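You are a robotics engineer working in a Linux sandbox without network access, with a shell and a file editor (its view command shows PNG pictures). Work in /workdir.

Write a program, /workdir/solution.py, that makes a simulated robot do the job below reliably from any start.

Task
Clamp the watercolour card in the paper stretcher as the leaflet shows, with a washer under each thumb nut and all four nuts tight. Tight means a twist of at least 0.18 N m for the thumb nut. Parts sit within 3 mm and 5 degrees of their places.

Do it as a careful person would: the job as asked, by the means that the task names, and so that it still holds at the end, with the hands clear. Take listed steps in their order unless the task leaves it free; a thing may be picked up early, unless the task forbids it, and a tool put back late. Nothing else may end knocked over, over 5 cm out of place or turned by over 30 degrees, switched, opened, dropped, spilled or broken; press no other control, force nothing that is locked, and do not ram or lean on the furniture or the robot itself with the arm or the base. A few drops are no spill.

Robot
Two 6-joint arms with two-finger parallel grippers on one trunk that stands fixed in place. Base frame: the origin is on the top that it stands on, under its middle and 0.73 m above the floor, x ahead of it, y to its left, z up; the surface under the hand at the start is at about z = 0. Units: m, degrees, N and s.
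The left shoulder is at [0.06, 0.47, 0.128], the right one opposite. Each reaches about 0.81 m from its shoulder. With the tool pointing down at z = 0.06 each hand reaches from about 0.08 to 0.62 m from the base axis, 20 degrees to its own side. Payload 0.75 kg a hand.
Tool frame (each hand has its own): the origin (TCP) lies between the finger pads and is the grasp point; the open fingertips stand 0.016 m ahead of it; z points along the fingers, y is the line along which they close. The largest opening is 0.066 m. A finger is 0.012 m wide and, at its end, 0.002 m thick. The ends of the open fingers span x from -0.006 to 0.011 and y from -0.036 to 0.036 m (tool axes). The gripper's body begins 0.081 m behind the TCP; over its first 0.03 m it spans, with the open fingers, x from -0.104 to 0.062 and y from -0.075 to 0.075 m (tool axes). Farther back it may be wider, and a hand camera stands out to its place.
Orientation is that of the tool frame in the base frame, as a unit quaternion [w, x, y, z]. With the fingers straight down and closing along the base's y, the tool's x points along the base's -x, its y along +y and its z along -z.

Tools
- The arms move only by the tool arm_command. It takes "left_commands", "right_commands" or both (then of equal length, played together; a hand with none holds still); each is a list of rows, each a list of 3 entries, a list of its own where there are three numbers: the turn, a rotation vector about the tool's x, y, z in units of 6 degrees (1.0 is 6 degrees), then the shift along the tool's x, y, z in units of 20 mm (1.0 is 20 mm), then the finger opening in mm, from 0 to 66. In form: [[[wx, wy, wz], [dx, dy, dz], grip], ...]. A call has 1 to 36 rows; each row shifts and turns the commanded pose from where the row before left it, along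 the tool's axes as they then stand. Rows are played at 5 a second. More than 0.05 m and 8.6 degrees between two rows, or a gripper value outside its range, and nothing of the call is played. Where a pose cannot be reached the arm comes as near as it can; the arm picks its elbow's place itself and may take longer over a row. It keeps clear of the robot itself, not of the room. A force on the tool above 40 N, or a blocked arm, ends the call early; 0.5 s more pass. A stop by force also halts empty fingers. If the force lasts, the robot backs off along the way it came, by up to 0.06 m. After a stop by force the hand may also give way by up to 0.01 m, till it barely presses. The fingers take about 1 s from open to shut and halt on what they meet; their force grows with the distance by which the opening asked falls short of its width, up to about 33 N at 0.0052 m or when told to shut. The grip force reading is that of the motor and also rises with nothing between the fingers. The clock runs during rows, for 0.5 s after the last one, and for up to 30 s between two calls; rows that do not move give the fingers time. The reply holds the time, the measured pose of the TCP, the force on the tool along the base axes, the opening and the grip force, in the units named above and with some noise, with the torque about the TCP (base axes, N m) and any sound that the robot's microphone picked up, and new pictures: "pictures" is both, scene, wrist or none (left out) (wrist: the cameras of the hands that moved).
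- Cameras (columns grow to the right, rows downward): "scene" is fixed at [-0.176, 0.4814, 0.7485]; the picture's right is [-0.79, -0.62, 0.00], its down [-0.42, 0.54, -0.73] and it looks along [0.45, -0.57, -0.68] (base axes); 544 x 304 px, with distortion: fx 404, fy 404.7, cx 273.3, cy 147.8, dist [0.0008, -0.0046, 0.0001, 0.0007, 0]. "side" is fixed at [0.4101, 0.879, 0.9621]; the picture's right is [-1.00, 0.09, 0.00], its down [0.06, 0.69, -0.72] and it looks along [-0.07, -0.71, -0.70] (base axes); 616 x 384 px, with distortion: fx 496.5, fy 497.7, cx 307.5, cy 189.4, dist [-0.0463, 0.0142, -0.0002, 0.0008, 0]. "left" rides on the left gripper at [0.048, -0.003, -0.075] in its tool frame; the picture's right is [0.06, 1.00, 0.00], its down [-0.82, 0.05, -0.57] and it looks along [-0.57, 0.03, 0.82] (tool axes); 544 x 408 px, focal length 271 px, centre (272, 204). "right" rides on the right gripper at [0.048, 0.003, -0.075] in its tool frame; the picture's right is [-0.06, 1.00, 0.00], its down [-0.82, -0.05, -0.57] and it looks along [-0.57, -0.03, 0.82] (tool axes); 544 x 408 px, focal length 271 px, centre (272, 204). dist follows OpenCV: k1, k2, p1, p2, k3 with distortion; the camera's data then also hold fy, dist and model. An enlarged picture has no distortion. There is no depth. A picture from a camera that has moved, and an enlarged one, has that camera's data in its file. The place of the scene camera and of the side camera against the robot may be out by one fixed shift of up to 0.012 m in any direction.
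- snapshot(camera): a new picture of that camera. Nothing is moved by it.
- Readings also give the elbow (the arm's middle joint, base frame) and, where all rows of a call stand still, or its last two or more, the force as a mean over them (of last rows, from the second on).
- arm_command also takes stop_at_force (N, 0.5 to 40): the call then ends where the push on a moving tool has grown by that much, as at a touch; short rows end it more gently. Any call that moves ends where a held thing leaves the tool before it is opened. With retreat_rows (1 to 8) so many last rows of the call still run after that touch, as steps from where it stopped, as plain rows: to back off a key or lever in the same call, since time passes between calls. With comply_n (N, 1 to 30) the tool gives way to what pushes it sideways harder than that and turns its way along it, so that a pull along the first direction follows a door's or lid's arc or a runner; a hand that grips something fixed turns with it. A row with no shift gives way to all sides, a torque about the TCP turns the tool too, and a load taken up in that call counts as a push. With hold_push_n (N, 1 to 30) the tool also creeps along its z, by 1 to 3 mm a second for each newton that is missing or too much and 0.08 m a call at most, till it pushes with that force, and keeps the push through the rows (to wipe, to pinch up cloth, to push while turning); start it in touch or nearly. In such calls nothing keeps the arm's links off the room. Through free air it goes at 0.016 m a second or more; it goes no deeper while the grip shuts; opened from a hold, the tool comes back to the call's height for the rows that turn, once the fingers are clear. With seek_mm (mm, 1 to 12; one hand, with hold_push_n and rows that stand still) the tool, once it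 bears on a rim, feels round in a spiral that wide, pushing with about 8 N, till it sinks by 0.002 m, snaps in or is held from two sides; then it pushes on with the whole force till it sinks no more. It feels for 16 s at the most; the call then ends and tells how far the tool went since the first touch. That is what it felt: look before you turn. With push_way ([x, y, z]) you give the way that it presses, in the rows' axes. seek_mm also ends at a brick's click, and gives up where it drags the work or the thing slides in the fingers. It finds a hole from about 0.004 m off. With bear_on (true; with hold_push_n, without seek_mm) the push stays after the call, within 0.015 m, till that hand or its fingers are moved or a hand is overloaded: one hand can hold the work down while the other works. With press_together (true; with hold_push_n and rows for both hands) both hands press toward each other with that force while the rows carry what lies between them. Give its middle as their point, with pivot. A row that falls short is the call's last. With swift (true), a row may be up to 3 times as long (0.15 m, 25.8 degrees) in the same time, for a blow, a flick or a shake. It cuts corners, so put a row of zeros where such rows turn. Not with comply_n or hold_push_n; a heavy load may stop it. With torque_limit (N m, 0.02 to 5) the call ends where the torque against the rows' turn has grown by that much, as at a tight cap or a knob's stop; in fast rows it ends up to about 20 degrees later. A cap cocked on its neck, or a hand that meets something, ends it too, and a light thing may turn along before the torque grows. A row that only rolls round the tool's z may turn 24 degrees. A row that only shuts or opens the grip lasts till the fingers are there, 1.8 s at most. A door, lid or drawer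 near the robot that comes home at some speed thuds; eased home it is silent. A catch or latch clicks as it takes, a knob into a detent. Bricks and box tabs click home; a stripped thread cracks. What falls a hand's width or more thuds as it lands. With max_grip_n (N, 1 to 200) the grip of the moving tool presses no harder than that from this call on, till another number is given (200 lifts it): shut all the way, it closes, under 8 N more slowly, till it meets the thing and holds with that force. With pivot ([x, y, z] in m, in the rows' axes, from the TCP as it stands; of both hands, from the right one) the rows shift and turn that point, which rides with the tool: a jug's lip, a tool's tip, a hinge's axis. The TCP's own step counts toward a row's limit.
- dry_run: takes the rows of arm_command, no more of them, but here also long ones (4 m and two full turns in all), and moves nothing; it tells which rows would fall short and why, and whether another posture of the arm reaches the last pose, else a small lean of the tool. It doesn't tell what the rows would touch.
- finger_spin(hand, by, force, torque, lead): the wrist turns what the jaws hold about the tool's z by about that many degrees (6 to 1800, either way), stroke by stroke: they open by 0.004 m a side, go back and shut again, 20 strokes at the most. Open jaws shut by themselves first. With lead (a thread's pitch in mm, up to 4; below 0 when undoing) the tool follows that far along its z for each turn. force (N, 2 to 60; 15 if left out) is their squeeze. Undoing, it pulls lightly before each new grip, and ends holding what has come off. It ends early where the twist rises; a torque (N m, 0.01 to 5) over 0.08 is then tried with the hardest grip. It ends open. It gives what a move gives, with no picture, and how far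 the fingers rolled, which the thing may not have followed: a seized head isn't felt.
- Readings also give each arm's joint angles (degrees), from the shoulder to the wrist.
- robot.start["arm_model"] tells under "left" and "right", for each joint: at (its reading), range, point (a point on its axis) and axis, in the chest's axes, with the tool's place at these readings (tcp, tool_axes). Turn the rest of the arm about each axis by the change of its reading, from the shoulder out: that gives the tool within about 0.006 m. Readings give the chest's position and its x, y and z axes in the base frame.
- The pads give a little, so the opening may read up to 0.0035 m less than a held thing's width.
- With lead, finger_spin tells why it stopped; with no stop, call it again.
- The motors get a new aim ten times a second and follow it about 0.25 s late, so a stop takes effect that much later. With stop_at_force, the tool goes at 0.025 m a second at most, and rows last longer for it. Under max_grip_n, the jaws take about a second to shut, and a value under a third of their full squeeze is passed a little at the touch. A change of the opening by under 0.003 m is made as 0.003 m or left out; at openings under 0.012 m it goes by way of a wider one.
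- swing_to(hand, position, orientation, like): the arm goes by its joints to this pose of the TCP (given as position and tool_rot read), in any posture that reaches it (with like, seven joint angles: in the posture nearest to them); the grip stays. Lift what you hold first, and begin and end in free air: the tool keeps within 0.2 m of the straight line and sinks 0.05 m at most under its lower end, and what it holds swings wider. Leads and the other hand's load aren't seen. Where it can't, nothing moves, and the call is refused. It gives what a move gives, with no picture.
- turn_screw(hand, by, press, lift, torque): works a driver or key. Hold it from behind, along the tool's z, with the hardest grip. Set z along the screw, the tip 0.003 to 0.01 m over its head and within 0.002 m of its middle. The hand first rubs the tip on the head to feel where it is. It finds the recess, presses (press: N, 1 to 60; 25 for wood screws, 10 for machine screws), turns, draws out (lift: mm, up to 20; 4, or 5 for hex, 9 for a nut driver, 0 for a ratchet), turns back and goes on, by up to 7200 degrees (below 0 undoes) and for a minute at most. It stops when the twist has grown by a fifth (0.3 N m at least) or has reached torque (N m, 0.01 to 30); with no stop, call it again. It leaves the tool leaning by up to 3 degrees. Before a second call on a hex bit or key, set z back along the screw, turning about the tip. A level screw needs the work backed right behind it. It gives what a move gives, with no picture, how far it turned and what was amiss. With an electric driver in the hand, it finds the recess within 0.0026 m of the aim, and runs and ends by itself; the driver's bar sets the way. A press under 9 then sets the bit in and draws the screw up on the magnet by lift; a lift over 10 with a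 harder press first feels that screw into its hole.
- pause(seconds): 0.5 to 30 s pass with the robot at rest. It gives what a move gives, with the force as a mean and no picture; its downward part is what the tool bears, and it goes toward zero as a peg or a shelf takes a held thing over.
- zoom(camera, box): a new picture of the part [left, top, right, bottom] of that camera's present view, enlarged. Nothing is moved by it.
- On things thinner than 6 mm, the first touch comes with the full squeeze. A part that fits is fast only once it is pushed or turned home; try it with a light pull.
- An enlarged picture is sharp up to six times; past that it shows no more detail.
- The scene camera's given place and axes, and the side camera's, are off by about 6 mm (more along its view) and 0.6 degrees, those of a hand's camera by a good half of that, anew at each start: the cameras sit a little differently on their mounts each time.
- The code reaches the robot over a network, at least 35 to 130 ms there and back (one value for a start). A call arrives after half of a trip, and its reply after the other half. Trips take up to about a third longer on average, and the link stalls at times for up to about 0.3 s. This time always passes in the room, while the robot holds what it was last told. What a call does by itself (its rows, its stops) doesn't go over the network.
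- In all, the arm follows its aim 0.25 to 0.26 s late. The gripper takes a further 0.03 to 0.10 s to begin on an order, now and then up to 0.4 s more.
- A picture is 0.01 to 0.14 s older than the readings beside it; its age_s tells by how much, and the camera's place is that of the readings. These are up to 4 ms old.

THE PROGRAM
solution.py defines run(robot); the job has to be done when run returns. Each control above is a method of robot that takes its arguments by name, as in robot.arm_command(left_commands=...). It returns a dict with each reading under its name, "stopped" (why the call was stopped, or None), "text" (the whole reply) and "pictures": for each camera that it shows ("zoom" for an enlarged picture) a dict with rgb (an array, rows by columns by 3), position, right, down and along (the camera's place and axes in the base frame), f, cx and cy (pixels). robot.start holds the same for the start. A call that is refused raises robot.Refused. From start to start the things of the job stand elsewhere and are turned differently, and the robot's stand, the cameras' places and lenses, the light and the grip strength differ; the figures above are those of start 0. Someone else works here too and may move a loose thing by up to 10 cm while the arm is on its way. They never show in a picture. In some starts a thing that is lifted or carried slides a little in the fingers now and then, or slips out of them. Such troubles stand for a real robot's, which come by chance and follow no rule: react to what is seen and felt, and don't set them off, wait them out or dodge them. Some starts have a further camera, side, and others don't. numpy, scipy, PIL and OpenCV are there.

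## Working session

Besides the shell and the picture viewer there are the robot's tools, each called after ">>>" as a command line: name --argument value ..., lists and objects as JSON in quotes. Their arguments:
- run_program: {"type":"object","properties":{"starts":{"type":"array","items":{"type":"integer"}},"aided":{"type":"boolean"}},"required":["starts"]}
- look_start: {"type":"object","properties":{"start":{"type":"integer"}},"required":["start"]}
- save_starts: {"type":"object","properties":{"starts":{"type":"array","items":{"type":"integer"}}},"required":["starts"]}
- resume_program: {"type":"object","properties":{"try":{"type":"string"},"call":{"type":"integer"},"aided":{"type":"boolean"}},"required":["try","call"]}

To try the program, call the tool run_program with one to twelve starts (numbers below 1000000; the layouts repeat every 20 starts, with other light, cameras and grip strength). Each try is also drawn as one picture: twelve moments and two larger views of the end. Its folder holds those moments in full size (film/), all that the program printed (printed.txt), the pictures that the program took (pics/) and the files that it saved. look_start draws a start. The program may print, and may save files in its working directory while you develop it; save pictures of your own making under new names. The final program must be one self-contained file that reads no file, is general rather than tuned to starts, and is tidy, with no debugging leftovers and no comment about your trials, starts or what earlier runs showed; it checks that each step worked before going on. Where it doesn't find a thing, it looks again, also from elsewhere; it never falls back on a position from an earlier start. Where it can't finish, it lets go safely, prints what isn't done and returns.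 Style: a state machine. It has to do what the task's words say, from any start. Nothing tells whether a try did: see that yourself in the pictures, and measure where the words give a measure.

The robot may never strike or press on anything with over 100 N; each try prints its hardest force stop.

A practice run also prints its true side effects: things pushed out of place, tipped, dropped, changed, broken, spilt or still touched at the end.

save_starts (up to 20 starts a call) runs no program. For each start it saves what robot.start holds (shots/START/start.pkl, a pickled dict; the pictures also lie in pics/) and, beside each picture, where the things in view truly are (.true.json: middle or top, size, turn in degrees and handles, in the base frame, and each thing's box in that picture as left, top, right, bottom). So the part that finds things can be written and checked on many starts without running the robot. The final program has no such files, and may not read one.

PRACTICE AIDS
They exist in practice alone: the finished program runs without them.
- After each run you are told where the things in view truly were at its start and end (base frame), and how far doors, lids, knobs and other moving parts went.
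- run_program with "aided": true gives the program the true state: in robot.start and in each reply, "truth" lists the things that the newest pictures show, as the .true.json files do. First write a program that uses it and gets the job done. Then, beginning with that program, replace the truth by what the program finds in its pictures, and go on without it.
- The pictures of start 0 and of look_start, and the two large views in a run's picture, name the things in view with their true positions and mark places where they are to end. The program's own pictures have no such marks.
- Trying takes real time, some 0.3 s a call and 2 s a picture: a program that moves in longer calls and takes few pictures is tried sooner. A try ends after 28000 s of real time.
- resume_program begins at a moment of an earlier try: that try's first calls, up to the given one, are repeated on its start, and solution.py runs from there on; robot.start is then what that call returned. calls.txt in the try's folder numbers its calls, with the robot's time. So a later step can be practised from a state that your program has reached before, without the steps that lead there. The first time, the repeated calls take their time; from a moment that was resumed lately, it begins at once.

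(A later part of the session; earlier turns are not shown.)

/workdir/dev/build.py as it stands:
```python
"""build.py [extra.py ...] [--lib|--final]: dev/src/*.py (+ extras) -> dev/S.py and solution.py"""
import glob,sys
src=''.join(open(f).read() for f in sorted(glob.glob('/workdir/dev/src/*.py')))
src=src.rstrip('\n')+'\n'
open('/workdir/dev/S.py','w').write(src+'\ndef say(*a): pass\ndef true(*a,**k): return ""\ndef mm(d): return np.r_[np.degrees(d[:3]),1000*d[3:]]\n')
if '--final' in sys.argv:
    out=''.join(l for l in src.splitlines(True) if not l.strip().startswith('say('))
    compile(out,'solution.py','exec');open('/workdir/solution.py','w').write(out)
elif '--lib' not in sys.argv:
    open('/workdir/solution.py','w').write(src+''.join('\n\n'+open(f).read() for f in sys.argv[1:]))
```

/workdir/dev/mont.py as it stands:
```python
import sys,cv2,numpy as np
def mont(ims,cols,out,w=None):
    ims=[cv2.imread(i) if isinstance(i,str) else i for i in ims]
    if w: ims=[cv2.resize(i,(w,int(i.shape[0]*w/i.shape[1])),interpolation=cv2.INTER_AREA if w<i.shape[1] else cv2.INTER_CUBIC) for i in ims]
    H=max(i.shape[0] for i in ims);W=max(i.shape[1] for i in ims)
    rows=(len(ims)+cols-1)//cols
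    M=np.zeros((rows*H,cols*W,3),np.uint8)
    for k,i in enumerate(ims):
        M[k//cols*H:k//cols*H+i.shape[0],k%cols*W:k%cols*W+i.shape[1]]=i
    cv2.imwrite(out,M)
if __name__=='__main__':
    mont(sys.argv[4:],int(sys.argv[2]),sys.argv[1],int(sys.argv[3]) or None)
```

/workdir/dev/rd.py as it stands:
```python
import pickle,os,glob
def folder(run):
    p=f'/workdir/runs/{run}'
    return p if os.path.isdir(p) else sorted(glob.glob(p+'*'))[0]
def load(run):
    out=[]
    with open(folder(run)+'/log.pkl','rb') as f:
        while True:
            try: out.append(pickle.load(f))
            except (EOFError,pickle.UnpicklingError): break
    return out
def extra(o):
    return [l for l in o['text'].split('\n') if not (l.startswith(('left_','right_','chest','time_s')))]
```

```bash
cd /workdir && for s in 241 261 281 301; do grep -A12 "seat None" runs/037_start$s/out.txt | grep -E "at grasp|shut gap|   grip|lifted|put down" | head -5 | cut -c1-150; grep -m1 "put down" runs/037_start$s/out.txt | cut -c1-150; done; cat dev/t_moves.py | head -30; python3 dev/t_moves.py 037 | cut -c1-260
```

```text
   at grasp [-0.15  0.11  0.19  0.75 -1.18 -0.38] [ 1.  -2.4  4.5]
   shut gap 25.5
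   grip long bar 0.97 0.97 0.88 [ 2.57 -0.56 -0.09 -0.    0.06  0.11] gap 25.5
   lifted TRUE err [-0.4 -0.4 -1.2] dyaw 0.6 tilt 32/31 [0.421, -0.547, 0.04] #117
   grip long bar 0.96 0.95 0.88 [ 0.79  0.16  0.18  0.    0.15 -0.21] gap 25.5
   put down TRUE err [ 0.4 -0.6 -0.7] dyaw -0.4 tilt 0/1 [0.375, -0.328, 0.022] #120
   at grasp [ 0.15 -0.2   0.06 -0.75  0.6   0.97] [ 0.9 -0.4  1.8]
   shut gap 25.5
   grip long bar 0.95 0.91 0.76 [ 3.35  0.22 -0.23 -0.    0.05 -0.05] gap 25.5
   lifted TRUE err [ 1.2 -0.  -2.2] dyaw 0.4 tilt 32/29 [0.419, -0.544, 0.041] #141
   grip long bar 0.93 0.89 0.79 [ 1.63  0.2   0.14 -0.    0.03 -0.22] gap 25.5
   put down TRUE err [ 0.9 -0.2 -0.8] dyaw 0.3 tilt 0/1 [0.375, -0.328, 0.022] #144
   at grasp [-0.22 -0.03  0.28  0.56  0.08  0.35] [ 0.2 -0.9  1.7]
   shut gap 27.5
   grip long bar 0.95 0.93 0.84 [ 5.13  0.11 -0.14  0.    0.16  0.86] gap 26.5
   lifted TRUE err [ 0.7 -0.1 -0.7] dyaw 0.3 tilt 30/28 [0.42, -0.542, 0.041] #116
   grip long bar 0.94 0.93 0.89 [ 1.3  -0.04  0.01  0.   -0.12  0.23] gap 26.5
   put down TRUE err [ 0.4 -0.7 -0.2] dyaw -0.2 tilt 0/0 [0.375, -0.327, 0.022] #119
   at grasp [-0.02  0.01  0.13  0.01 -1.88  0.42] [ 2.  -3.6  8.1]
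   shut gap 25.4
   grip long bar 0.95 0.93 0.79 [ 3.21 -0.22  0.    0.   -0.11 -1.3 ] gap 25.4
   lifted TRUE err [ 0.9  0.4 -0.3] dyaw 0.1 tilt 32/30 [0.42, -0.546, 0.038] #117
   grip long bar 0.95 0.92 0.84 [ 1.26  0.43  0.21  0.    0.14 -0.71] gap 25.4
   put down TRUE err [ 0.5  0.2 -0.2] dyaw 0.1 tilt 0/0 [0.374, -0.328, 0.02] #120
"""t_moves.py run: per seating: kind, arm, pitch, goal, elbow at the dabs, dabs"""
import sys,re,glob; sys.path.insert(0,'/workdir/dev')
from rd import load
for d in sorted(glob.glob(f'/workdir/runs/{sys.argv[1]}_start*')):
    run=d.split('/')[-1];txt=open(d+'/out.txt').read().split('\n');L=None;cur=None;out=[]
    n0=int(re.match(r'\[(\d+)',[l for l in txt if l.startswith('[')][0]).group(1))
    for l in txt:
        if 'INSPECT' in l: kind=re.search(r'INSPECT (\D+) \[',l).group(1)
        if l.startswith('   move'):
            m=re.search(r'move (\w+) cost (\S+) seat (\S+) pitch (\d+).*\[(.*)\]$',l);cur=dict(kind=kind,arm=m[1],seat=m[3],pitch=m[4],goal=[round(float(v)) for v in m[5].split()[:2]],dabs=0,el=0,tr='');out.append(cur)
        if cur and l.startswith('   dab'): cur['dabs']+=1
        if cur and l.startswith('   lower') and '#' in l and not cur['el']:
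            L=L or load(run);cur['el']=round(L[int(l.split('#')[-1])-n0][2][cur['arm']+'_joint angles'][3]-11.3)
        if cur and l.startswith('TROUBLE'): cur['tr']+='!'
    print(run,' '.join(f"{c['kind'][0]}{c['arm'][0].upper()}p{c['pitch']}e{c['el']}:{c['dabs']}{c['tr']}" for c in out if c['kind']!='card'))
037_start241 lRp0e81:1 lRp7e0:0 lRp0e45:4 sRp0e90:1 sRp10e38:1
037_start249 lRp0e82:2 lRp0e46:1 sRp0e91:1 sRp10e41:1
037_start251 lRp170e0:0 lLp30e51:1 lRp0e49:1 sRp0e92:3 sRp10e54:4
037_start255 lRp0e69:2 lRp10e42:7 sRp0e81:1 sRp20e32:15
037_start261 lRp0e80:3 lRp7e0:0 lRp0e46:8 sRp0e89:1 sRp10e36:1
037_start271 lRp180e0:0 lLp30e52:15! lRp0e83:4 lRp0e50:5 sRp0e92:5 sRp20e61:4
037_start281 lRp0e81:1 lRp14e0:0 lRp0e46:3 sRp0e90:2 sRp10e39:4
037_start301 lRp0e81:1 lRp7e0:0 lRp0e46:2 sRp0e90:2 sRp10e39:2
```

```bash
cd /workdir && python3 - <<'EOF'
import re
for s,idx in ((255,-1),(271,None)):
    t=open(f'runs/037_start{s}/out.txt').read()
    B=t.split(' SEAT ')[1:]
    b=max(B,key=lambda b:b.count('   dab'))
    print('==',s)
    L=b.split('\n');out=[]
    for i,l in enumerate(L):
        if l.startswith('['): break
        if l.startswith('   measured') or l.startswith('   base'): out.append(re.sub(r'\s+',' ',l)[:170])
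        if l.startswith('   dab'):
            low=[x for x in L[i+1:i+9] if x.startswith('   lower')]
            last=re.sub(r'\s+',' ',low[1]) if len(low)>1 else ''
            out.append(re.sub(r'\s+',' ',l)[:48]+' |'+last[:150])
    print('\n'.join(out))
EOF
```

```text
== 255
 measured 0.97 0.93 2 [-0.05 0.46 -0.2 -2.92 0.05 -0.6 ] TRUE err [-1.2 1.1 0.9] dyaw -0.2 tilt 1/1 [0.359, 0.052, 0.073] #254
 base 0.77 0.51 336 [-0. 0. 0.15 -0.42 0.33 -0.02]
 dab 0 [0. 0. 0. 0. 0. 0.] | lower [-0.13 0.17 -0.04 -1.44 0.52 2.37] [ 4.6 10.2 0.6] TRUE err [-1.7 1. 0. ] dyaw 0.2 tilt 0/1 [0.36, 0.055, 0.068] #263
 dab 1 [ 0. 0. 0. -0.15 1.11 -0. ] | lower [ 0.39 -0.49 -0.19 0.6 0.32 3.78] [ 3.7 13. 2.1] TRUE err [-1.9 0.9 -0.6] dyaw 0.1 tilt 1/1 [0.362, 0.056, 0.07] #269
 dab 2 [-0. 0. -0.03 -0.72 -0.78 0. ] | lower [ 0.48 0.23 0.12 -0.08 -0.59 1.17] [ 4.7 12.2 1.9] TRUE err [-1.1 0.1 -0.2] dyaw 0.4 tilt 1/2 [0.36, 0.054, 0.067] #274
 dab 3 [ 0. -0. -0.3 1.57 -0.14 0. ] | lower [ 0.08 -1.14 0.03 0.85 -0.6 3.21] [ 3.3 10. 6.7] TRUE err [-1.9 0.8 -0.1] dyaw 0.0 tilt 1/0 [0.364, 0.054, 0.069] #284
 dab 4 [-0. 0. 0.13 0.63 -1.07 -0. ] | lower [-0.31 -0.85 -0.06 -0.75 0.65 1.43] [1. 5.1 2. ] TRUE err [-1.4 1.1 0.1] dyaw 0.4 tilt 1/0 [0.361, 0.054, 0.067] #290
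 measured 0.98 0.97 2 [-0.16 0.98 0.08 0.3 0.27 -0.58] TRUE err [-1.2 1.2 -0.3] dyaw 0.2 tilt 0/0 [0.361, 0.054, 0.082] #295
 base 0.75 0.55 349 [-0. 0. -0.01 0.08 0.1 -0.01]
 dab 5 [-0. 0. 0.13 0.63 -1.07 -0. ] | lower [ 0.4 -0.47 0.07 1.76 0.94 3.85] [3.4 7.3 0.7] TRUE err [-0.8 0.3 -0.5] dyaw 0.2 tilt 1/1 [0.363, 0.055, 0.07] #305
 dab 6 [-0. -0. 0.03 0.11 0.83 0. ] | lower [ 0.37 -0.38 0.03 0.92 1.2 4.38] [-0.9 -4.3 0.6] TRUE err [-1.2 0.4 0. ] dyaw 0.0 tilt 1/1 [0.362, 0.057, 0.07] #314
 dab 7 [ 0. 0. -0.05 0.97 -1.35 0. ] | lower [ 0.47 -0.4 -0.22 1.36 1.56 4.18] [4.6 9.8 0.8] TRUE err [-0.9 0.6 -0.2] dyaw -0.3 tilt 1/1 [0.363, 0.055, 0.07] #322
 dab 8 [ 0. -0. 0.05 -1.16 -0.42 0. ] | lower [ 0.33 -0.07 0.02 0.89 1.01 3.99] [ 4.7 11.2 0. ] TRUE err [-1.5 1. -0.4] dyaw 0.1 tilt 0/1 [0.361, 0.055, 0.07] #331
 dab 9 [-0. 0. 0.02 0.99 -0.29 -0. ] | lower [ 0.35 -0.14 -0.16 1.13 0.54 4.64] [0.7 2.1 2.6] TRUE err [-1.1 0.7 0.3] dyaw -0.2 tilt 0/1 [0.363, 0.055, 0.07] #335
 measured 0.97 0.94 2 [-0.28 1.23 -0.23 -0.05 -0.04 -0.87] TRUE err [-1.3 0.9 -0.4] dyaw -0.4 tilt 1/1 [0.362, 0.053, 0.079] #340
 base 0.67 0.55 393 [-0. 0. -0. 0.19 -0.02 -0.01]
 dab 10 [ 0. 0. -0.1 -0.16 -1.33 0. ] | lower [ 0.38 0.49 0.01 -1.02 1.83 3.41] [3.6 5.4 1.4] TRUE err [-1.2 0.2 0.1] dyaw 0.2 tilt 1/2 [0.36, 0.056, 0.069] #350
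 dab 11 [ 0. 0. -0.09 0.7 0.3 -0. ] | lower [ 0.82 -1.08 -0.08 -0.25 1.07 3.06] [ 3.2 12. 4.8] TRUE err [-1.5 1.1 -0.3] dyaw 0.1 tilt 1/1 [0.362, 0.056, 0.069] #359
 dab 12 [-0. -0. 0.06 0.79 -0.81 0. ] | lower [ 0.46 -1.03 0.03 1. 1.63 3.34] [ 4.2 12. 3.2] TRUE err [-1.2 0.5 -0. ] dyaw 0.4 tilt 1/1 [0.363, 0.056, 0.069] #363
 dab 13 [ 0. 0. -0. -1.92 1.41 0. ] | lower [ 0.42 -0.27 0.11 -0.1 0.95 4.52] [ 4.7 13.7 3.3] TRUE err [-1. 1. 0.2] dyaw 0.4 tilt 0/1 [0.359, 0.057, 0.07] #372
 dab 14 [ 0. 0. -0.19 -1.25 -1.04 -0. ] | lower [ 0.07 -0.5 0.08 -0.56 0.04 -1.34] [2. 3.9 2.3] TRUE err [-0.8 0.7 0.3] dyaw 0.2 tilt 1/1 [0.359, 0.054, 0.064] #379
== 271
 measured 0.93 0.92 2 [-0.4 -0.07 -0.1 1.33 0.5 -0.49] TRUE err [ 0.3 -0.2 -1. ] dyaw -0.4 tilt 1/0 [0.28, -0.107, 0.089] #100
 base 0.89 0.75 135 [ 0. 0. 0.11 -0.2 -0.2 -0.05]
 dab 0 [0. 0. 0. 0. 0. 0.] | lower [-0.56 -0.15 0.2 0.91 0.11 3.1 ] [ 0.2 -0.3 0.7] TRUE err [-0.3 -0.1 -0.5] dyaw 0.5 tilt 1/1 [0.278, -0.108, 0.077] #110
 dab 1 [ 0. -0. 0.05 -1.16 -0.42 0. ] | lower [ 0.32 0.03 -0.07 0.82 -0.17 2.59] [ 0.8 -1.9 2. ] TRUE err [-0.6 0.2 -0. ] dyaw 0.2 tilt 0/1 [0.277, -0.109, 0.076] #118
 dab 2 [-0. 0. -0.08 -0.33 1.13 -0. ] | lower [-0.24 -0.29 -0.12 -0.31 -1.1 5.63] [-0.5 0.1 1.2] TRUE err [-0.9 -0.2 0. ] dyaw 0.0 tilt 0/0 [0.277, -0.108, 0.079] #127
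 dab 3 [-0. 0. -0.06 0.38 1.1 0. ] | lower [-0.47 -0.04 0.04 0.38 -1.05 4.27] [-0.2 -1. 2.7] TRUE err [-0.5 -0.2 -0.4] dyaw 0.2 tilt 0/0 [0.278, -0.108, 0.078] #131
 dab 4 [-0. -0. 0.19 -0.14 -1.65 -0. ] | lower [-0.35 -0.35 -0.01 1.31 -1.69 3.96] [ 0.9 -0.2 3. ] TRUE err [-1.1 -0.6 -0.7] dyaw 0.4 tilt 0/0 [0.279, -0.111, 0.078] #140
 measured 0.90 0.86 2 [-0.28 0.58 -0. 1.45 0.06 -0.52] TRUE err [ 1.1 0.2 -0.9] dyaw -0.1 tilt 1/0 [0.279, -0.11, 0.09] #145
 base 0.89 0.77 131 [-0. 0. -0. 0.06 -0.12 -0.08]
 dab 5 [-0. -0. 0.06 -0.28 0.86 -0. ] | lower [-0.61 0.53 0.02 0.25 -0.55 2.25] [ 1. -2.3 1.6] TRUE err [-0.3 -0. -0.4] dyaw 0.3 tilt 1/0 [0.277, -0.108, 0.076] #150
 dab 6 [-0. -0. -0.21 -1.3 0.68 -0. ] | lower [-0.39 0.44 0.11 0.13 -0.66 3.3 ] [ 0. -0.8 1.8] TRUE err [-1.5 -0.3 -0.4] dyaw 0.1 tilt 1/0 [0.277, -0.108, 0.077] #154
 dab 7 [ 0. -0. 0.43 0.65 0.76 0. ] | lower [-0.6 -0.86 0.07 0.93 -1.48 4.91] [ 0.5 -1.3 0.8] TRUE err [-0.7 -0.1 -0.8] dyaw -0.3 tilt 1/1 [0.279, -0.109, 0.079] #161
 dab 8 [-0. -0. 0.23 -0.33 -1.37 0. ] | lower [-0.4 -0.24 -0.13 0.14 -0.34 3.77] [-2.2 3.5 1.4] TRUE err [-0.5 -0. 0.1] dyaw 0.3 tilt 0/0 [0.277, -0.11, 0.077] #167
 dab 9 [ 0. 0. 0.2 0.53 0.67 -0. ] | lower [-0.24 1.05 0.14 0.46 -0.22 3.84] [-0.9 0.3 1. ] TRUE err [-1.3 0.1 0.1] dyaw 0.5 tilt 1/0 [0.279, -0.108, 0.077] #174
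 measured 0.91 0.87 2 [-0.45 0.2 -0. 1.34 0.02 -0.4 ] TRUE err [ 0.1 -0.1 -1.2] dyaw 0.1 tilt 0/1 [0.28, -0.107, 0.089] #179
 base 0.90 0.79 135 [ 0. 0. -0.09 -0.15 0.3 -0.04]
 dab 10 [-0. -0. 0.12 -0.34 1.05 0. ] | lower [-0.6 0.55 0.03 0.21 0.25 2.06] [ 0.6 -2.2 0.4] TRUE err [-0.4 0.4 -0.7] dyaw 0.2 tilt 1/0 [0.277, -0.107, 0.076] #189
 dab 11 [ 0. -0. -0.07 -0.82 0.84 0. ] | lower [-0.64 0.18 0.04 0.15 0.2 2.32] [-0.8 1.4 -0.2] TRUE err [-1. 0.1 -0.4] dyaw 0.0 tilt 1/0 [0.277, -0.107, 0.076] #197
 dab 12 [ 0. -0. -0.23 -1.45 0.84 0. ] | lower [-0.51 -0.22 -0.12 -0.31 -0.5 3.86] [-0.7 0.4 0.9] TRUE err [-1.1 0.4 0.1] dyaw -0.3 tilt 1/1 [0.276, -0.108, 0.077] #206
 dab 13 [ 0. 0. 0.2 -0.35 1.47 -0. ] | lower [-0.56 -0.58 -0.01 0.34 0.14 3.36] [-0.5 -2.3 1.4] TRUE err [-1.3 0.7 -0.4] dyaw 0.2 tilt 1/1 [0.278, -0.107, 0.077] #211
 dab 14 [-0. 0. -0.42 -1.95 1.24 -0. ] | lower [-0.56 0.17 -0.25 -0.19 -1.15 3.15] [-0.6 0.6 2.6] TRUE err [-0.4 0.2 -0.6] dyaw 0.4 tilt 1/0 [0.275, -0.108, 0.077] #220
```

```bash
cd /workdir && python3 dev/build.py --final && python3 dev/lint.py; wc -l solution.py; ls dev | head -100
```

```text
undefined set()
long lines []
[]
2596 solution.py
005_start0.pkl
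005_start3.pkl
005_start6.pkl
S.py
S_old.py
__pycache__
build.py
dbg.py
e1.py
e10.py
e11.py
e12.py
e13.py
e14.py
e15.py
e16.py
e17.py
e18.py
e19.py
e2.py
e20.py
e21.py
e22.py
e23.py
e24.py
e3.py
e35.py
e36.py
e37.py
e4.py
e5.py
e6.py
e7.py
e8.py
e9.py
ed.py
explib.py
final_029.py
final_032.py
final_033.py
final_035.py
gains.pkl
lint.py
m.png
m1.png
m2.png
mem.log
mk_n.py
mk_w.py
mont.py
mp.py
n_frames.pkl
off.py
old_40_kinematics.py
out.png
rd.py
src
src_025
src_026
src_027
src_028
src_029b
src_030
src_031
src_032
src_033
src_035
t.py
t_acc.py
t_base.py
t_base2.py
t_c2.py
t_cal.py
t_calls.py
t_card.py
t_card2.py
t_cardmove.py
t_cardraw.py
t_chain.py
t_chan.py
t_chan2.py
t_check.py
t_cj.py
t_cmd.py
t_col.py
t_dabs.py
t_err.py
t_fin.py
t_fin2.py
t_find.py
t_fing.py
t_fix.py
t_fric.py
t_gain.py
t_lay.py
t_leaf.py
t_leaf2.py
t_leant.py
t_meas.py
t_meas2.py
```

```bash
cd /workdir && cp solution.py dev/final_038.py && cp -r dev/src dev/src_038 && diff dev/final_035.py dev/final_038.py | head -200
```

```text
61a62
> WRIST_ROOM = 0.036
365,370c366,368
<     for z in (-0.081, -0.111):
<         for x in np.linspace(-0.104, 0.062, 10):
<             for y in np.linspace(-0.075, 0.075, 9):
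<                 points.append((x, y, z))
<                 pads.append(0.007)
<     return np.array(points), np.array(pads)
---
>     body = [*product(np.linspace(-0.104, 0.062, 10), np.linspace(-0.075, 0.075, 9), (-0.081, -0.111)),
>             *product([-0.104], (-0.025, 0.025), [-0.15])]
>     return np.array(points + body), np.array(pads + [0.007] * len(body))
672,673c670,673
<         """How many degrees the joints stay from their nearest limit; the wall limits the elbow, too."""
<         elbow = self.shoulder[1] + self.upper * np.sin(joints[..., 0]) * np.sin(joints[..., 1])
---
>         """How many degrees the joints stay from their nearest limit; the wall limits elbow and wrist, too."""
>         waist, lift, bend = np.moveaxis(joints[..., :3], -1, 0)
>         elbow = self.shoulder[1] - self.wall + self.upper * np.sin(waist) * np.sin(lift)
>         wrist = elbow + self.fore * np.sin(waist) * np.sin(lift + bend)
675c675
<         return np.degrees(np.minimum(own, 3 * (elbow - self.wall - ELBOW_ROOM) / self.upper))
---
>         return np.degrees(np.minimum(own, 3 * np.minimum(elbow - ELBOW_ROOM, wrist - WRIST_ROOM) / self.upper))
874c874
<                 if cause == "out of reach":
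---
>                 if cause == "out of reach" or "leant on" in self.reply["text"]:
1894a1895,1902
>     def flattening(self, part):
>         """A move that lays a leaning bar flat. It is taken a little askew, where the hand has no room to lean as far."""
>         kind = part.kind
>         stances = [about(UP, yaw) @ about(AHEAD, 180 * (part.place[2, 2] < 0)) for yaw in (0, 90)]
>         goals = self.rests(part, stances, [(0, *option) for option in product(self.cell.arms, kind.grips[:4])])
>         return self.carry(part, goals, [Grip(grip.place @ pose(axes=about(AHEAD, roll)), grip.width, grip.cost + 2 * abs(roll))
>                                         for grip in kind.grips for roll in (7, -7, 14, -14)])
> 
1935c1943
<             return self.meeting(part)
---
>             return self.meeting(part) or self.flattening(part)
```

>>> run_program --starts '[320,321,322,324,326,328,331,333,337,338]'

```text
start 320: the program ran to its end; ended at 2100 s after 976 calls; force stops 0; side effects: none; picture: runs/038_start320/film.png
truly, at the start (base frame, m): watercolour card middle [0.42, 0.222, 0.041], turned -90.0 degrees; long clamp bar middle [0.36, -0.243, 0.02], turned 0.0 degrees; short clamp bar middle [0.36, -0.363, 0.02], turned 0.0 degrees; long clamp bar middle [0.282, -0.285, 0.02], turned -179.0 degrees; short clamp bar middle [0.303, -0.471, 0.02], turned 139.0 degrees; washer middle [0.3, 0.307, 0.022], turned -90.0 degrees; washer middle [0.3, 0.25, 0.022], turned -90.0 degrees; washer middle [0.3, 0.193, 0.022], turned -90.0 degrees; washer middle [0.3, 0.136, 0.022], turned -90.0 degrees; thumb nut middle [0.185, -0.024, 0.008], turned -5.0 degrees; thumb nut middle [0.186, 0.149, 0.011], turned -155.0 degrees; thumb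 nut middle [0.202, -0.095, 0.02], turned 50.0 degrees; thumb nut middle [0.51, 0.069, 0.02], turned 65.0 degrees; stretcher base middle [0.36, -0.058, 0.041], turned -90.0 degrees; stretcher parts board middle [0.36, -0.058, 0.02], turned -90.0 degrees; brush handle middle [0.33, 0.417, 0.053], turned -90.0 degrees
truly, at the end (base frame, m): watercolour card middle [0.358, -0.056, 0.035], turned -91.0 degrees; long clamp bar middle [0.276, -0.056, 0.044], turned 90.0 degrees; short clamp bar middle [0.357, -0.17, 0.044], turned 0.0 degrees; long clamp bar middle [0.44, -0.057, 0.044], turned -90.0 degrees; short clamp bar middle [0.358, 0.057, 0.044], turned 180.0 degrees; washer middle [0.439, -0.169, 0.054], turned 67.0 degrees; washer middle [0.275, -0.169, 0.054], turned 90.0 degrees; washer middle [0.44, 0.057, 0.054], turned -91.0 degrees; washer middle [0.276, 0.057, 0.054], turned -84.0 degrees; thumb nut middle [0.276, -0.169, 0.064], turned 9.0 degrees; thumb nut middle [0.441, 0.056, 0.064], turned 101.0 degrees; thumb nut middle [0.44, -0.17, 0.064], turned -53.0 degrees; thumb nut middle [0.277, 0.057, 0.064], turned 20.0 degrees; brush handle middle [0.33, 0.417, 0.053], turned -90.0 degrees; brush head middle [0.25, 0.417, 0.041], turned -90.0 degrees; water pot lid middle [0.25, 0.497, 0.018], turned -90.0 degrees
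The card is clamped, and all four thumb nuts are tight.

start 321: the program ran to its end; ended at 2290 s after 1040 calls; force stops 0; side effects: none; picture: runs/038_start321/film.png
truly, at the start (base frame, m): watercolour card middle [0.42, 0.172, 0.041], turned -90.0 degrees; long clamp bar middle [0.36, -0.293, 0.02], turned 0.0 degrees; short clamp bar middle [0.314, -0.395, 0.02], turned -170.0 degrees; long clamp bar middle [0.422, -0.532, 0.014], turned 179.0 degrees; short clamp bar middle [0.36, -0.473, 0.02], turned 0.0 degrees; washer middle [0.3, 0.257, 0.022], turned -90.0 degrees; washer middle [0.3, 0.2, 0.022], turned -90.0 degrees; washer middle [0.3, 0.143, 0.022], turned -90.0 degrees; washer middle [0.3, 0.086, 0.022], turned -90.0 degrees; thumb nut middle [0.154, 0.093, 0.008], turned 13.0 degrees; thumb nut middle [0.184, 0.128, 0.012], turned -91.0 degrees; thumb nut middle [0.156, 0.247, 0.008], turned 20.0 degrees; thumb nut middle [0.186, -0.199, 0.012], turned -80.0 degrees; stretcher base middle [0.36, -0.108, 0.041], turned -90.0 degrees; stretcher parts board middle [0.36, -0.108, 0.02], turned -90.0 degrees; brush handle middle [0.33, 0.367, 0.053], turned -90.0 degrees
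truly, at the end (base frame, m): watercolour card middle [0.359, -0.109, 0.035], turned -91.0 degrees; long clamp bar middle [0.276, -0.109, 0.044], turned 89.0 degrees; short clamp bar middle [0.357, -0.223, 0.044], turned 179.0 degrees; long clamp bar middle [0.441, -0.11, 0.044], turned -91.0 degrees; short clamp bar middle [0.36, 0.004, 0.044], turned -1.0 degrees; washer middle [0.438, -0.223, 0.054], turned -174.0 degrees; washer middle [0.276, -0.221, 0.054], turned -99.0 degrees; washer middle [0.442, 0.003, 0.054], turned -69.0 degrees; washer middle [0.278, 0.006, 0.054], turned -100.0 degrees; thumb nut middle [0.278, 0.005, 0.064], turned 130.0 degrees; thumb nut middle [0.275, -0.221, 0.064], turned -137.0 degrees; thumb nut middle [0.442, 0.003, 0.064], turned 26.0 degrees; thumb nut middle [0.439, -0.223, 0.064], turned -103.0 degrees; brush handle middle [0.33, 0.367, 0.053], turned -90.0 degrees; water pot middle [0.33, 0.447, 0.036], turned -90.0 degrees; brush head middle [0.25, 0.367, 0.041], turned -90.0 degrees
The card is clamped, and all four thumb nuts are tight.

start 322: the program ran to its end; ended at 1521 s after 639 calls; force stops 0; side effects: none; picture: runs/038_start322/film.png
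truly, at the start (base frame, m): watercolour card middle [0.42, 0.222, 0.041], turned -90.0 degrees; long clamp bar middle [0.36, -0.243, 0.02], turned 0.0 degrees; short clamp bar middle [0.36, -0.363, 0.02], turned 0.0 degrees; long clamp bar middle [0.36, -0.303, 0.02], turned 0.0 degrees; short clamp bar middle [0.333, -0.484, 0.018], turned 108.0 degrees; washer middle [0.3, 0.307, 0.022], turned -90.0 degrees; washer middle [0.3, 0.25, 0.022], turned -90.0 degrees; washer middle [0.3, 0.193, 0.022], turned -90.0 degrees; washer middle [0.3, 0.136, 0.022], turned -90.0 degrees; thumb nut middle [0.435, 0.103, 0.02], turned -85.0 degrees; thumb nut middle [0.19, 0.3, 0.012], turned 138.0 degrees; thumb nut middle [0.18, 0.222, 0.008], turned -142.0 degrees; thumb nut middle [0.189, -0.082, 0.012], turned -118.0 degrees; stretcher base middle [0.36, -0.058, 0.041], turned -90.0 degrees; stretcher parts board middle [0.36, -0.058, 0.02], turned -90.0 degrees; brush handle middle [0.33, 0.417, 0.053], turned -90.0 degrees
truly, at the end (base frame, m): watercolour card middle [0.36, -0.055, 0.035], turned -90.0 degrees; long clamp bar middle [0.277, -0.056, 0.044], turned 90.0 degrees; short clamp bar middle [0.359, -0.17, 0.044], turned 0.0 degrees; long clamp bar middle [0.442, -0.057, 0.044], turned 90.0 degrees; short clamp bar middle [0.36, 0.057, 0.044], turned 180.0 degrees; washer middle [0.277, -0.17, 0.054], turned -113.0 degrees; washer middle [0.441, -0.171, 0.054], turned -126.0 degrees; washer middle [0.442, 0.057, 0.055], turned -88.0 degrees; washer middle [0.278, 0.057, 0.054], turned -84.0 degrees; thumb nut middle [0.545, 0.051, 0.015], turned -133.0 degrees; thumb nut middle [0.189, 0.301, 0.011], turned 140.0 degrees; thumb nut middle [0.18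, 0.222, 0.008], turned -142.0 degrees; thumb nut middle [0.278, 0.057, 0.064], turned -138.0 degrees; brush handle middle [0.33, 0.417, 0.053], turned -90.0 degrees; brush head middle [0.25, 0.417, 0.041], turned -90.0 degrees; water pot middle [0.33, 0.497, 0.036], turned -90.0 degrees
Not done: 3 x thumb nut (the thumb nut is not at its place)

start 324: the program ran to its end; ended at 1954 s after 896 calls; force stops 0; side effects: none; picture: runs/038_start324/film.png
truly, at the start (base frame, m): watercolour card middle [0.42, 0.122, 0.041], turned -90.0 degrees; long clamp bar middle [0.341, -0.351, 0.02], turned -170.0 degrees; short clamp bar middle [0.443, -0.464, 0.02], turned 170.0 degrees; long clamp bar middle [0.207, -0.158, 0.02], turned -97.0 degrees; short clamp bar middle [0.283, -0.559, 0.02], turned 93.0 degrees; washer middle [0.3, 0.207, 0.022], turned -90.0 degrees; washer middle [0.3, 0.15, 0.022], turned -90.0 degrees; washer middle [0.3, 0.093, 0.022], turned -90.0 degrees; washer middle [0.3, 0.036, 0.022], turned -90.0 degrees; thumb nut middle [0.169, 0.166, 0.008], turned -8.0 degrees; thumb nut middle [0.145, 0.122, 0.008], turned -102.0 degrees; thumb nut middle [0.508, -0.12, 0.02], turned -125.0 degrees; thumb nut middle [0.503, -0.047, 0.02], turned -82.0 degrees; stretcher base middle [0.36, -0.158, 0.041], turned -90.0 degrees; stretcher parts board middle [0.36, -0.158, 0.02], turned -90.0 degrees; brush handle middle [0.33, 0.317, 0.053], turned -90.0 degrees
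truly, at the end (base frame, m): watercolour card middle [0.359, -0.159, 0.035], turned -90.0 degrees; long clamp bar middle [0.441, -0.159, 0.044], turned -90.0 degrees; short clamp bar middle [0.357, -0.273, 0.044], turned 180.0 degrees; long clamp bar middle [0.275, -0.159, 0.044], turned -90.0 degrees; short clamp bar middle [0.359, -0.046, 0.044], turned 180.0 degrees; washer middle [0.44, -0.273, 0.054], turned -169.0 degrees; washer middle [0.276, -0.273, 0.054], turned -154.0 degrees; washer middle [0.44, -0.047, 0.054], turned -111.0 degrees; washer middle [0.276, -0.048, 0.054], turned -96.0 degrees; thumb nut middle [0.44, -0.047, 0.064], turned 98.0 degrees; thumb nut middle [0.44, -0.273, 0.064], turned -24.0 degrees; thumb nut middle [0.276, -0.273, 0.064], turned -145.0 degrees; thumb nut middle [0.276, -0.047, 0.064], turned -154.0 degrees; water pot middle [0.33, 0.397, 0.036], turned -90.0 degrees; brush handle middle [0.33, 0.317, 0.053], turned -90.0 degrees; water pot lid middle [0.25, 0.397, 0.018], turned -90.0 degrees
The card is clamped, and all four thumb nuts are tight.

start 326: the program ran to its end; ended at 1809 s after 852 calls; force stops 0; side effects: none; picture: runs/038_start326/film.png
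truly, at the start (base frame, m): watercolour card middle [0.42, 0.222, 0.041], turned -90.0 degrees; long clamp bar middle [0.36, -0.243, 0.02], turned 0.0 degrees; short clamp bar middle [0.303, -0.356, 0.02], turned 6.0 degrees; long clamp bar middle [0.31, -0.295, 0.02], turned -177.0 degrees; short clamp bar middle [0.382, -0.466, 0.02], turned -161.0 degrees; washer middle [0.3, 0.307, 0.022], turned -90.0 degrees; washer middle [0.3, 0.25, 0.022], turned -90.0 degrees; washer middle [0.3, 0.193, 0.022], turned -90.0 degrees; washer middle [0.3, 0.136, 0.022], turned -90.0 degrees; thumb nut middle [0.141, 0.158, 0.008], turned 87.0 degrees; thumb nut middle [0.513, 0.103, 0.02], turned -143.0 degrees; thumb nut middle [0.176, 0.241, 0.008], turned 35.0 degrees; thumb nut middle [0.208, -0.076, 0.02], turned 141.0 degrees; brush handle middle [0.33, 0.417, 0.053], turned -90.0 degrees; stretcher base middle [0.36, -0.058, 0.041], turned -90.0 degrees; stretcher parts board middle [0.36, -0.058, 0.02], turned -90.0 degrees
truly, at the end (base frame, m): watercolour card middle [0.356, -0.055, 0.035], turned -90.0 degrees; long clamp bar middle [0.274, -0.055, 0.044], turned 90.0 degrees; short clamp bar middle [0.357, -0.169, 0.044], turned 0.0 degrees; long clamp bar middle [0.439, -0.055, 0.044], turned -90.0 degrees; short clamp bar middle [0.358, 0.058, 0.044], turned 0.0 degrees; washer middle [0.438, -0.17, 0.054], turned 41.0 degrees; washer middle [0.275, -0.168, 0.054], turned -97.0 degrees; washer middle [0.438, 0.057, 0.054], turned -92.0 degrees; thumb nut middle [0.275, 0.058, 0.064], turned 2.0 degrees; thumb nut middle [0.439, 0.057, 0.064], turned -162.0 degrees; thumb nut middle [0.438, -0.169, 0.064], turned 118.0 degrees; thumb nut middle [0.274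, -0.168, 0.064], turned 57.0 degrees; brush handle middle [0.33, 0.417, 0.053], turned -90.0 degrees; brush head middle [0.25, 0.417, 0.041], turned -90.0 degrees; water pot lid middle [0.25, 0.497, 0.018], turned -90.0 degrees; pan carrier middle [0.405, 0.517, 0.018], turned -90.0 degrees
The card is clamped, and all four thumb nuts are tight.

start 328: the program ran to its end; ended at 1930 s after 868 calls; force stops 0; side effects: none; picture: runs/038_start328/film.png
truly, at the start (base frame, m): watercolour card middle [0.42, 0.222, 0.041], turned -90.0 degrees; long clamp bar middle [0.272, -0.231, 0.02], turned 173.0 degrees; short clamp bar middle [0.36, -0.363, 0.02], turned 0.0 degrees; long clamp bar middle [0.36, -0.303, 0.02], turned 0.0 degrees; short clamp bar middle [0.345, -0.45, 0.02], turned 10.0 degrees; washer middle [0.3, 0.307, 0.022], turned -90.0 degrees; washer middle [0.3, 0.25, 0.022], turned -90.0 degrees; washer middle [0.3, 0.193, 0.022], turned -90.0 degrees; washer middle [0.3, 0.136, 0.022], turned -90.0 degrees; thumb nut middle [0.172, 0.086, 0.008], turned -28.0 degrees; thumb nut middle [0.253, 0.191, 0.02], turned -29.0 degrees; thumb nut middle [0.159, 0.255, 0.008], turned 150.0 degrees; thumb nut middle [0.16, 0.204, 0.008], turned 121.0 degrees; stretcher base middle [0.36, -0.058, 0.041], turned -90.0 degrees; stretcher parts board middle [0.36, -0.058, 0.02], turned -90.0 degrees; brush handle middle [0.33, 0.417, 0.053], turned -90.0 degrees
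truly, at the end (base frame, m): watercolour card middle [0.358, -0.06, 0.035], turned -90.0 degrees; long clamp bar middle [0.276, -0.059, 0.044], turned -90.0 degrees; short clamp bar middle [0.359, -0.172, 0.044], turned 0.0 degrees; long clamp bar middle [0.441, -0.06, 0.044], turned 90.0 degrees; short clamp bar middle [0.36, 0.053, 0.044], turned 180.0 degrees; washer middle [0.44, -0.173, 0.054], turned -144.0 degrees; washer middle [0.276, -0.171, 0.054], turned -112.0 degrees; washer middle [0.441, 0.054, 0.054], turned -91.0 degrees; washer middle [0.276, 0.054, 0.054], turned -85.0 degrees; thumb nut middle [0.277, 0.054, 0.064], turned -125.0 degrees; thumb nut middle [0.441, 0.053, 0.064], turned -44.0 degrees; thumb nut middle [0.276, -0.172, 0.064], turned -113.0 degrees; thumb nut middle [0.44, -0.173, 0.064], turned -81.0 degrees; brush handle middle [0.33, 0.417, 0.053], turned -90.0 degrees; brush head middle [0.25, 0.417, 0.041], turned -90.0 degrees; water pot middle [0.33, 0.497, 0.036], turned -90.0 degrees
The card is clamped, and all four thumb nuts are tight.

start 331: the program ran to its end; ended at 2435 s after 1047 calls; force stops 0; side effects: none; picture: runs/038_start331/film.png
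truly, at the start (base frame, m): watercolour card middle [0.42, 0.172, 0.041], turned -90.0 degrees; long clamp bar middle [0.18, -0.152, 0.01], turned 93.0 degrees; short clamp bar middle [0.36, -0.413, 0.02], turned 0.0 degrees; long clamp bar middle [0.36, -0.353, 0.02], turned 0.0 degrees; short clamp bar middle [0.384, -0.543, 0.014], turned 170.0 degrees; washer middle [0.3, 0.257, 0.022], turned -90.0 degrees; washer middle [0.3, 0.2, 0.022], turned -90.0 degrees; washer middle [0.3, 0.143, 0.022], turned -90.0 degrees; washer middle [0.3, 0.086, 0.022], turned -90.0 degrees; thumb nut middle [0.185, 0.259, 0.012], turned -86.0 degrees; thumb nut middle [0.189, 0.177, 0.01], turned 71.0 degrees; thumb nut middle [0.504, -0.03, 0.02], turned -74.0 degrees; thumb nut middle [0.232, 0.056, 0.02], turned 135.0 degrees; stretcher base middle [0.36, -0.108, 0.041], turned -90.0 degrees; brush handle middle [0.33, 0.367, 0.053], turned -90.0 degrees; stretcher parts board middle [0.36, -0.108, 0.02], turned -90.0 degrees
truly, at the end (base frame, m): watercolour card middle [0.358, -0.109, 0.035], turned -90.0 degrees; long clamp bar middle [0.276, -0.109, 0.044], turned -90.0 degrees; short clamp bar middle [0.358, -0.223, 0.044], turned 0.0 degrees; long clamp bar middle [0.441, -0.11, 0.044], turned 90.0 degrees; short clamp bar middle [0.36, 0.004, 0.044], turned 0.0 degrees; washer middle [0.277, -0.222, 0.054], turned -159.0 degrees; washer middle [0.439, -0.223, 0.054], turned -174.0 degrees; washer middle [0.441, 0.003, 0.054], turned -83.0 degrees; washer middle [0.278, 0.004, 0.054], turned -85.0 degrees; thumb nut middle [0.441, 0.003, 0.064], turned 18.0 degrees; thumb nut middle [0.276, -0.222, 0.064], turned 62.0 degrees; thumb nut middle [0.44, -0.223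, 0.064], turned -122.0 degrees; thumb nut middle [0.277, 0.004, 0.064], turned -123.0 degrees; brush handle middle [0.33, 0.367, 0.053], turned -90.0 degrees; water pot middle [0.33, 0.447, 0.036], turned -90.0 degrees; brush head middle [0.25, 0.367, 0.041], turned -90.0 degrees
The card is clamped, and all four thumb nuts are tight.

start 333: the program ran to its end; ended at 2287 s after 1078 calls; force stops 0; side effects: none; picture: runs/038_start333/film.png
truly, at the start (base frame, m): watercolour card middle [0.42, 0.222, 0.041], turned -90.0 degrees; long clamp bar middle [0.316, -0.257, 0.02], turned -179.0 degrees; short clamp bar middle [0.36, -0.363, 0.02], turned 0.0 degrees; long clamp bar middle [0.36, -0.303, 0.02], turned 0.0 degrees; short clamp bar middle [0.355, -0.464, 0.02], turned -6.0 degrees; washer middle [0.3, 0.307, 0.022], turned -90.0 degrees; washer middle [0.3, 0.25, 0.022], turned -90.0 degrees; washer middle [0.3, 0.193, 0.022], turned -90.0 degrees; washer middle [0.3, 0.136, 0.022], turned -90.0 degrees; thumb nut middle [0.175, 0.268, 0.008], turned 100.0 degrees; thumb nut middle [0.181, 0.311, 0.008], turned -16.0 degrees; thumb nut middle [0.154, 0.191, 0.008], turned 60.0 degrees; thumb nut middle [0.187, -0.102, 0.012], turned 100.0 degrees; stretcher base middle [0.36, -0.058, 0.041], turned -90.0 degrees; stretcher parts board middle [0.36, -0.058, 0.02], turned -90.0 degrees; brush handle middle [0.33, 0.417, 0.053], turned -90.0 degrees
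truly, at the end (base frame, m): watercolour card middle [0.36, -0.058, 0.035], turned -92.0 degrees; long clamp bar middle [0.279, -0.055, 0.044], turned -92.0 degrees; short clamp bar middle [0.356, -0.171, 0.044], turned -2.0 degrees; long clamp bar middle [0.443, -0.061, 0.044], turned 88.0 degrees; short clamp bar middle [0.365, 0.055, 0.044], turned 178.0 degrees; washer middle [0.438, -0.175, 0.054], turned -116.0 degrees; washer middle [0.274, -0.169, 0.054], turned -99.0 degrees; washer middle [0.446, 0.051, 0.054], turned -94.0 degrees; washer middle [0.283, 0.057, 0.054], turned -107.0 degrees; thumb nut middle [0.446, 0.052, 0.064], turned -122.0 degrees; thumb nut middle [0.438, -0.174, 0.064], turned 141.0 degrees; thumb nut middle [0.282, 0.058, 0.064], turned -41.0 degrees; thumb nut middle [0.275, -0.168, 0.064], turned 174.0 degrees; brush handle middle [0.33, 0.417, 0.053], turned -90.0 degrees; brush head middle [0.25, 0.417, 0.041], turned -90.0 degrees; water pot middle [0.33, 0.497, 0.036], turned -90.0 degrees
The card is clamped, and all four thumb nuts are tight.

start 337: the program ran to its end; ended at 1336 s after 473 calls; force stops 0; side effects: none; picture: runs/038_start337/film.png
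truly, at the start (base frame, m): watercolour card middle [0.42, 0.222, 0.041], turned -90.0 degrees; long clamp bar middle [0.36, -0.243, 0.02], turned 0.0 degrees; short clamp bar middle [0.287, -0.371, 0.02], turned 7.0 degrees; long clamp bar middle [0.36, -0.303, 0.02], turned 0.0 degrees; short clamp bar middle [0.412, -0.479, 0.017], turned -16.0 degrees; washer middle [0.3, 0.307, 0.022], turned -90.0 degrees; washer middle [0.3, 0.25, 0.022], turned -90.0 degrees; washer middle [0.3, 0.193, 0.022], turned -90.0 degrees; washer middle [0.3, 0.136, 0.022], turned -90.0 degrees; thumb nut middle [0.214, 0.054, 0.02], turned -145.0 degrees; thumb nut middle [0.181, 0.191, 0.008], turned 106.0 degrees; thumb nut middle [0.21, -0.142, 0.02], turned -163.0 degrees; thumb nut middle [0.217, 0.111, 0.02], turned -99.0 degrees; stretcher base middle [0.36, -0.058, 0.041], turned -90.0 degrees; stretcher parts board middle [0.36, -0.058, 0.02], turned -90.0 degrees; brush handle middle [0.33, 0.417, 0.053], turned -90.0 degrees
truly, at the end (base frame, m): watercolour card middle [0.359, -0.058, 0.035], turned -90.0 degrees; long clamp bar middle [0.443, -0.058, 0.044], turned 90.0 degrees; short clamp bar middle [0.36, -0.171, 0.044], turned 0.0 degrees; long clamp bar middle [0.277, -0.058, 0.044], turned 90.0 degrees; short clamp bar middle [0.361, 0.056, 0.044], turned 0.0 degrees; washer middle [0.29, -0.179, 0.061], turned -158.0 degrees; washer middle [0.442, -0.171, 0.054], turned -111.0 degrees; washer middle [0.443, 0.055, 0.054], turned -89.0 degrees; washer middle [0.279, 0.055, 0.054], turned -87.0 degrees; thumb nut middle [0.214, 0.054, 0.02], turned -145.0 degrees; thumb nut middle [0.181, 0.191, 0.008], turned 106.0 degrees; thumb nut middle [0.21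, -0.142, 0.02], turned -163.0 degrees; thumb nut middle [0.217, 0.111, 0.02], turned -99.0 degrees; brush handle middle [0.33, 0.417, 0.053], turned -90.0 degrees; brush head middle [0.25, 0.417, 0.041], turned -90.0 degrees; water pot middle [0.33, 0.497, 0.036], turned -90.0 degrees
Not done: 1 x washer, 4 x thumb nut (a washer was not found)

start 338: the program ran to its end; ended at 1887 s after 851 calls; force stops 0; side effects: none; picture: runs/038_start338/film.png
truly, at the start (base frame, m): watercolour card middle [0.42, 0.222, 0.041], turned -90.0 degrees; long clamp bar middle [0.36, -0.243, 0.02], turned 0.0 degrees; short clamp bar middle [0.312, -0.366, 0.02], turned 176.0 degrees; long clamp bar middle [0.36, -0.303, 0.02], turned 0.0 degrees; short clamp bar middle [0.355, -0.491, 0.015], turned 17.0 degrees; washer middle [0.3, 0.307, 0.022], turned -90.0 degrees; washer middle [0.3, 0.25, 0.022], turned -90.0 degrees; washer middle [0.3, 0.193, 0.022], turned -90.0 degrees; washer middle [0.3, 0.136, 0.022], turned -90.0 degrees; thumb nut middle [0.177, 0.333, 0.008], turned 17.0 degrees; thumb nut middle [0.176, 0.226, 0.008], turned 3.0 degrees; thumb nut middle [0.189, -0.049, 0.011], turned -173.0 degrees; thumb nut middle [0.226, 0.021, 0.02], turned -149.0 degrees; stretcher base middle [0.36, -0.058, 0.041], turned -90.0 degrees; brush handle middle [0.33, 0.417, 0.053], turned -90.0 degrees; stretcher parts board middle [0.36, -0.058, 0.02], turned -90.0 degrees
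truly, at the end (base frame, m): watercolour card middle [0.359, -0.059, 0.035], turned -90.0 degrees; long clamp bar middle [0.276, -0.057, 0.044], turned 89.0 degrees; short clamp bar middle [0.359, -0.172, 0.044], turned 179.0 degrees; long clamp bar middle [0.441, -0.06, 0.044], turned 90.0 degrees; short clamp bar middle [0.36, 0.054, 0.044], turned 179.0 degrees; washer middle [0.439, -0.173, 0.054], turned 179.0 degrees; washer middle [0.276, -0.172, 0.054], turned -127.0 degrees; washer middle [0.441, 0.053, 0.054], turned -73.0 degrees; washer middle [0.278, 0.055, 0.054], turned -83.0 degrees; thumb nut middle [0.44, -0.173, 0.064], turned 45.0 degrees; thumb nut middle [0.442, 0.053, 0.064], turned 163.0 degrees; thumb nut middle [0.276, -0.171, 0.064], turned 136.0 degrees; thumb nut middle [0.278, 0.055, 0.064], turned 97.0 degrees; brush handle middle [0.33, 0.417, 0.053], turned -90.0 degrees; brush head middle [0.25, 0.417, 0.041], turned -90.0 degrees; water pot middle [0.33, 0.497, 0.036], turned -90.0 degrees
The card is clamped, and all four thumb nuts are tight.
```

```bash
cd /workdir && cat runs/038_start322/printed.txt | head; echo; awk '{print}' runs/038_start322/calls.txt | tail -130 | cut -c1-60 | paste - - - - | column -t | cut -c1-220 | head -40; ls runs/038_start322/pics | tail -5; cat dev/t_fin2.py
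```

```text
Not done: 3 x thumb nut (the thumb nut is not at its place)

693_left.png
694_left.json
694_left.png
695_left.json
695_left.png
"""t_fin2.py run:a:b ...: one row of up to 7 pictures for each span"""
import sys,glob,json,os,cv2,numpy as np
sys.path.insert(0,'/workdir/dev')
from mont import mont
ims=[]
for s in sys.argv[1:]:
    run,a,b=s.split(':');a,b=int(a),int(b)
    F=sorted((int(os.path.basename(f).split('_')[0]),f) for f in glob.glob(f'/workdir/runs/{run}/pics/*.png'))
    print(run,len(F),'pictures, last',F[-1][0])
    row=[]
    for n,f in [x for x in F if a<=x[0]<=b]:
        im=cv2.imread(f);j=json.load(open(f[:-3]+'json'))
        cv2.putText(im,'%s %d %s %s'%(run[-3:],n,f.split('_')[-1][0],(1000*np.array(j['position'])).round().astype(int)),(5,28),0,0.9,(0,255,255),2)
        row.append(im)
    ims+=row+[np.zeros_like(row[0])]*(-len(row)%6)
mont(ims,6,'/workdir/dev/out.png',230)bash: column: command not found
```

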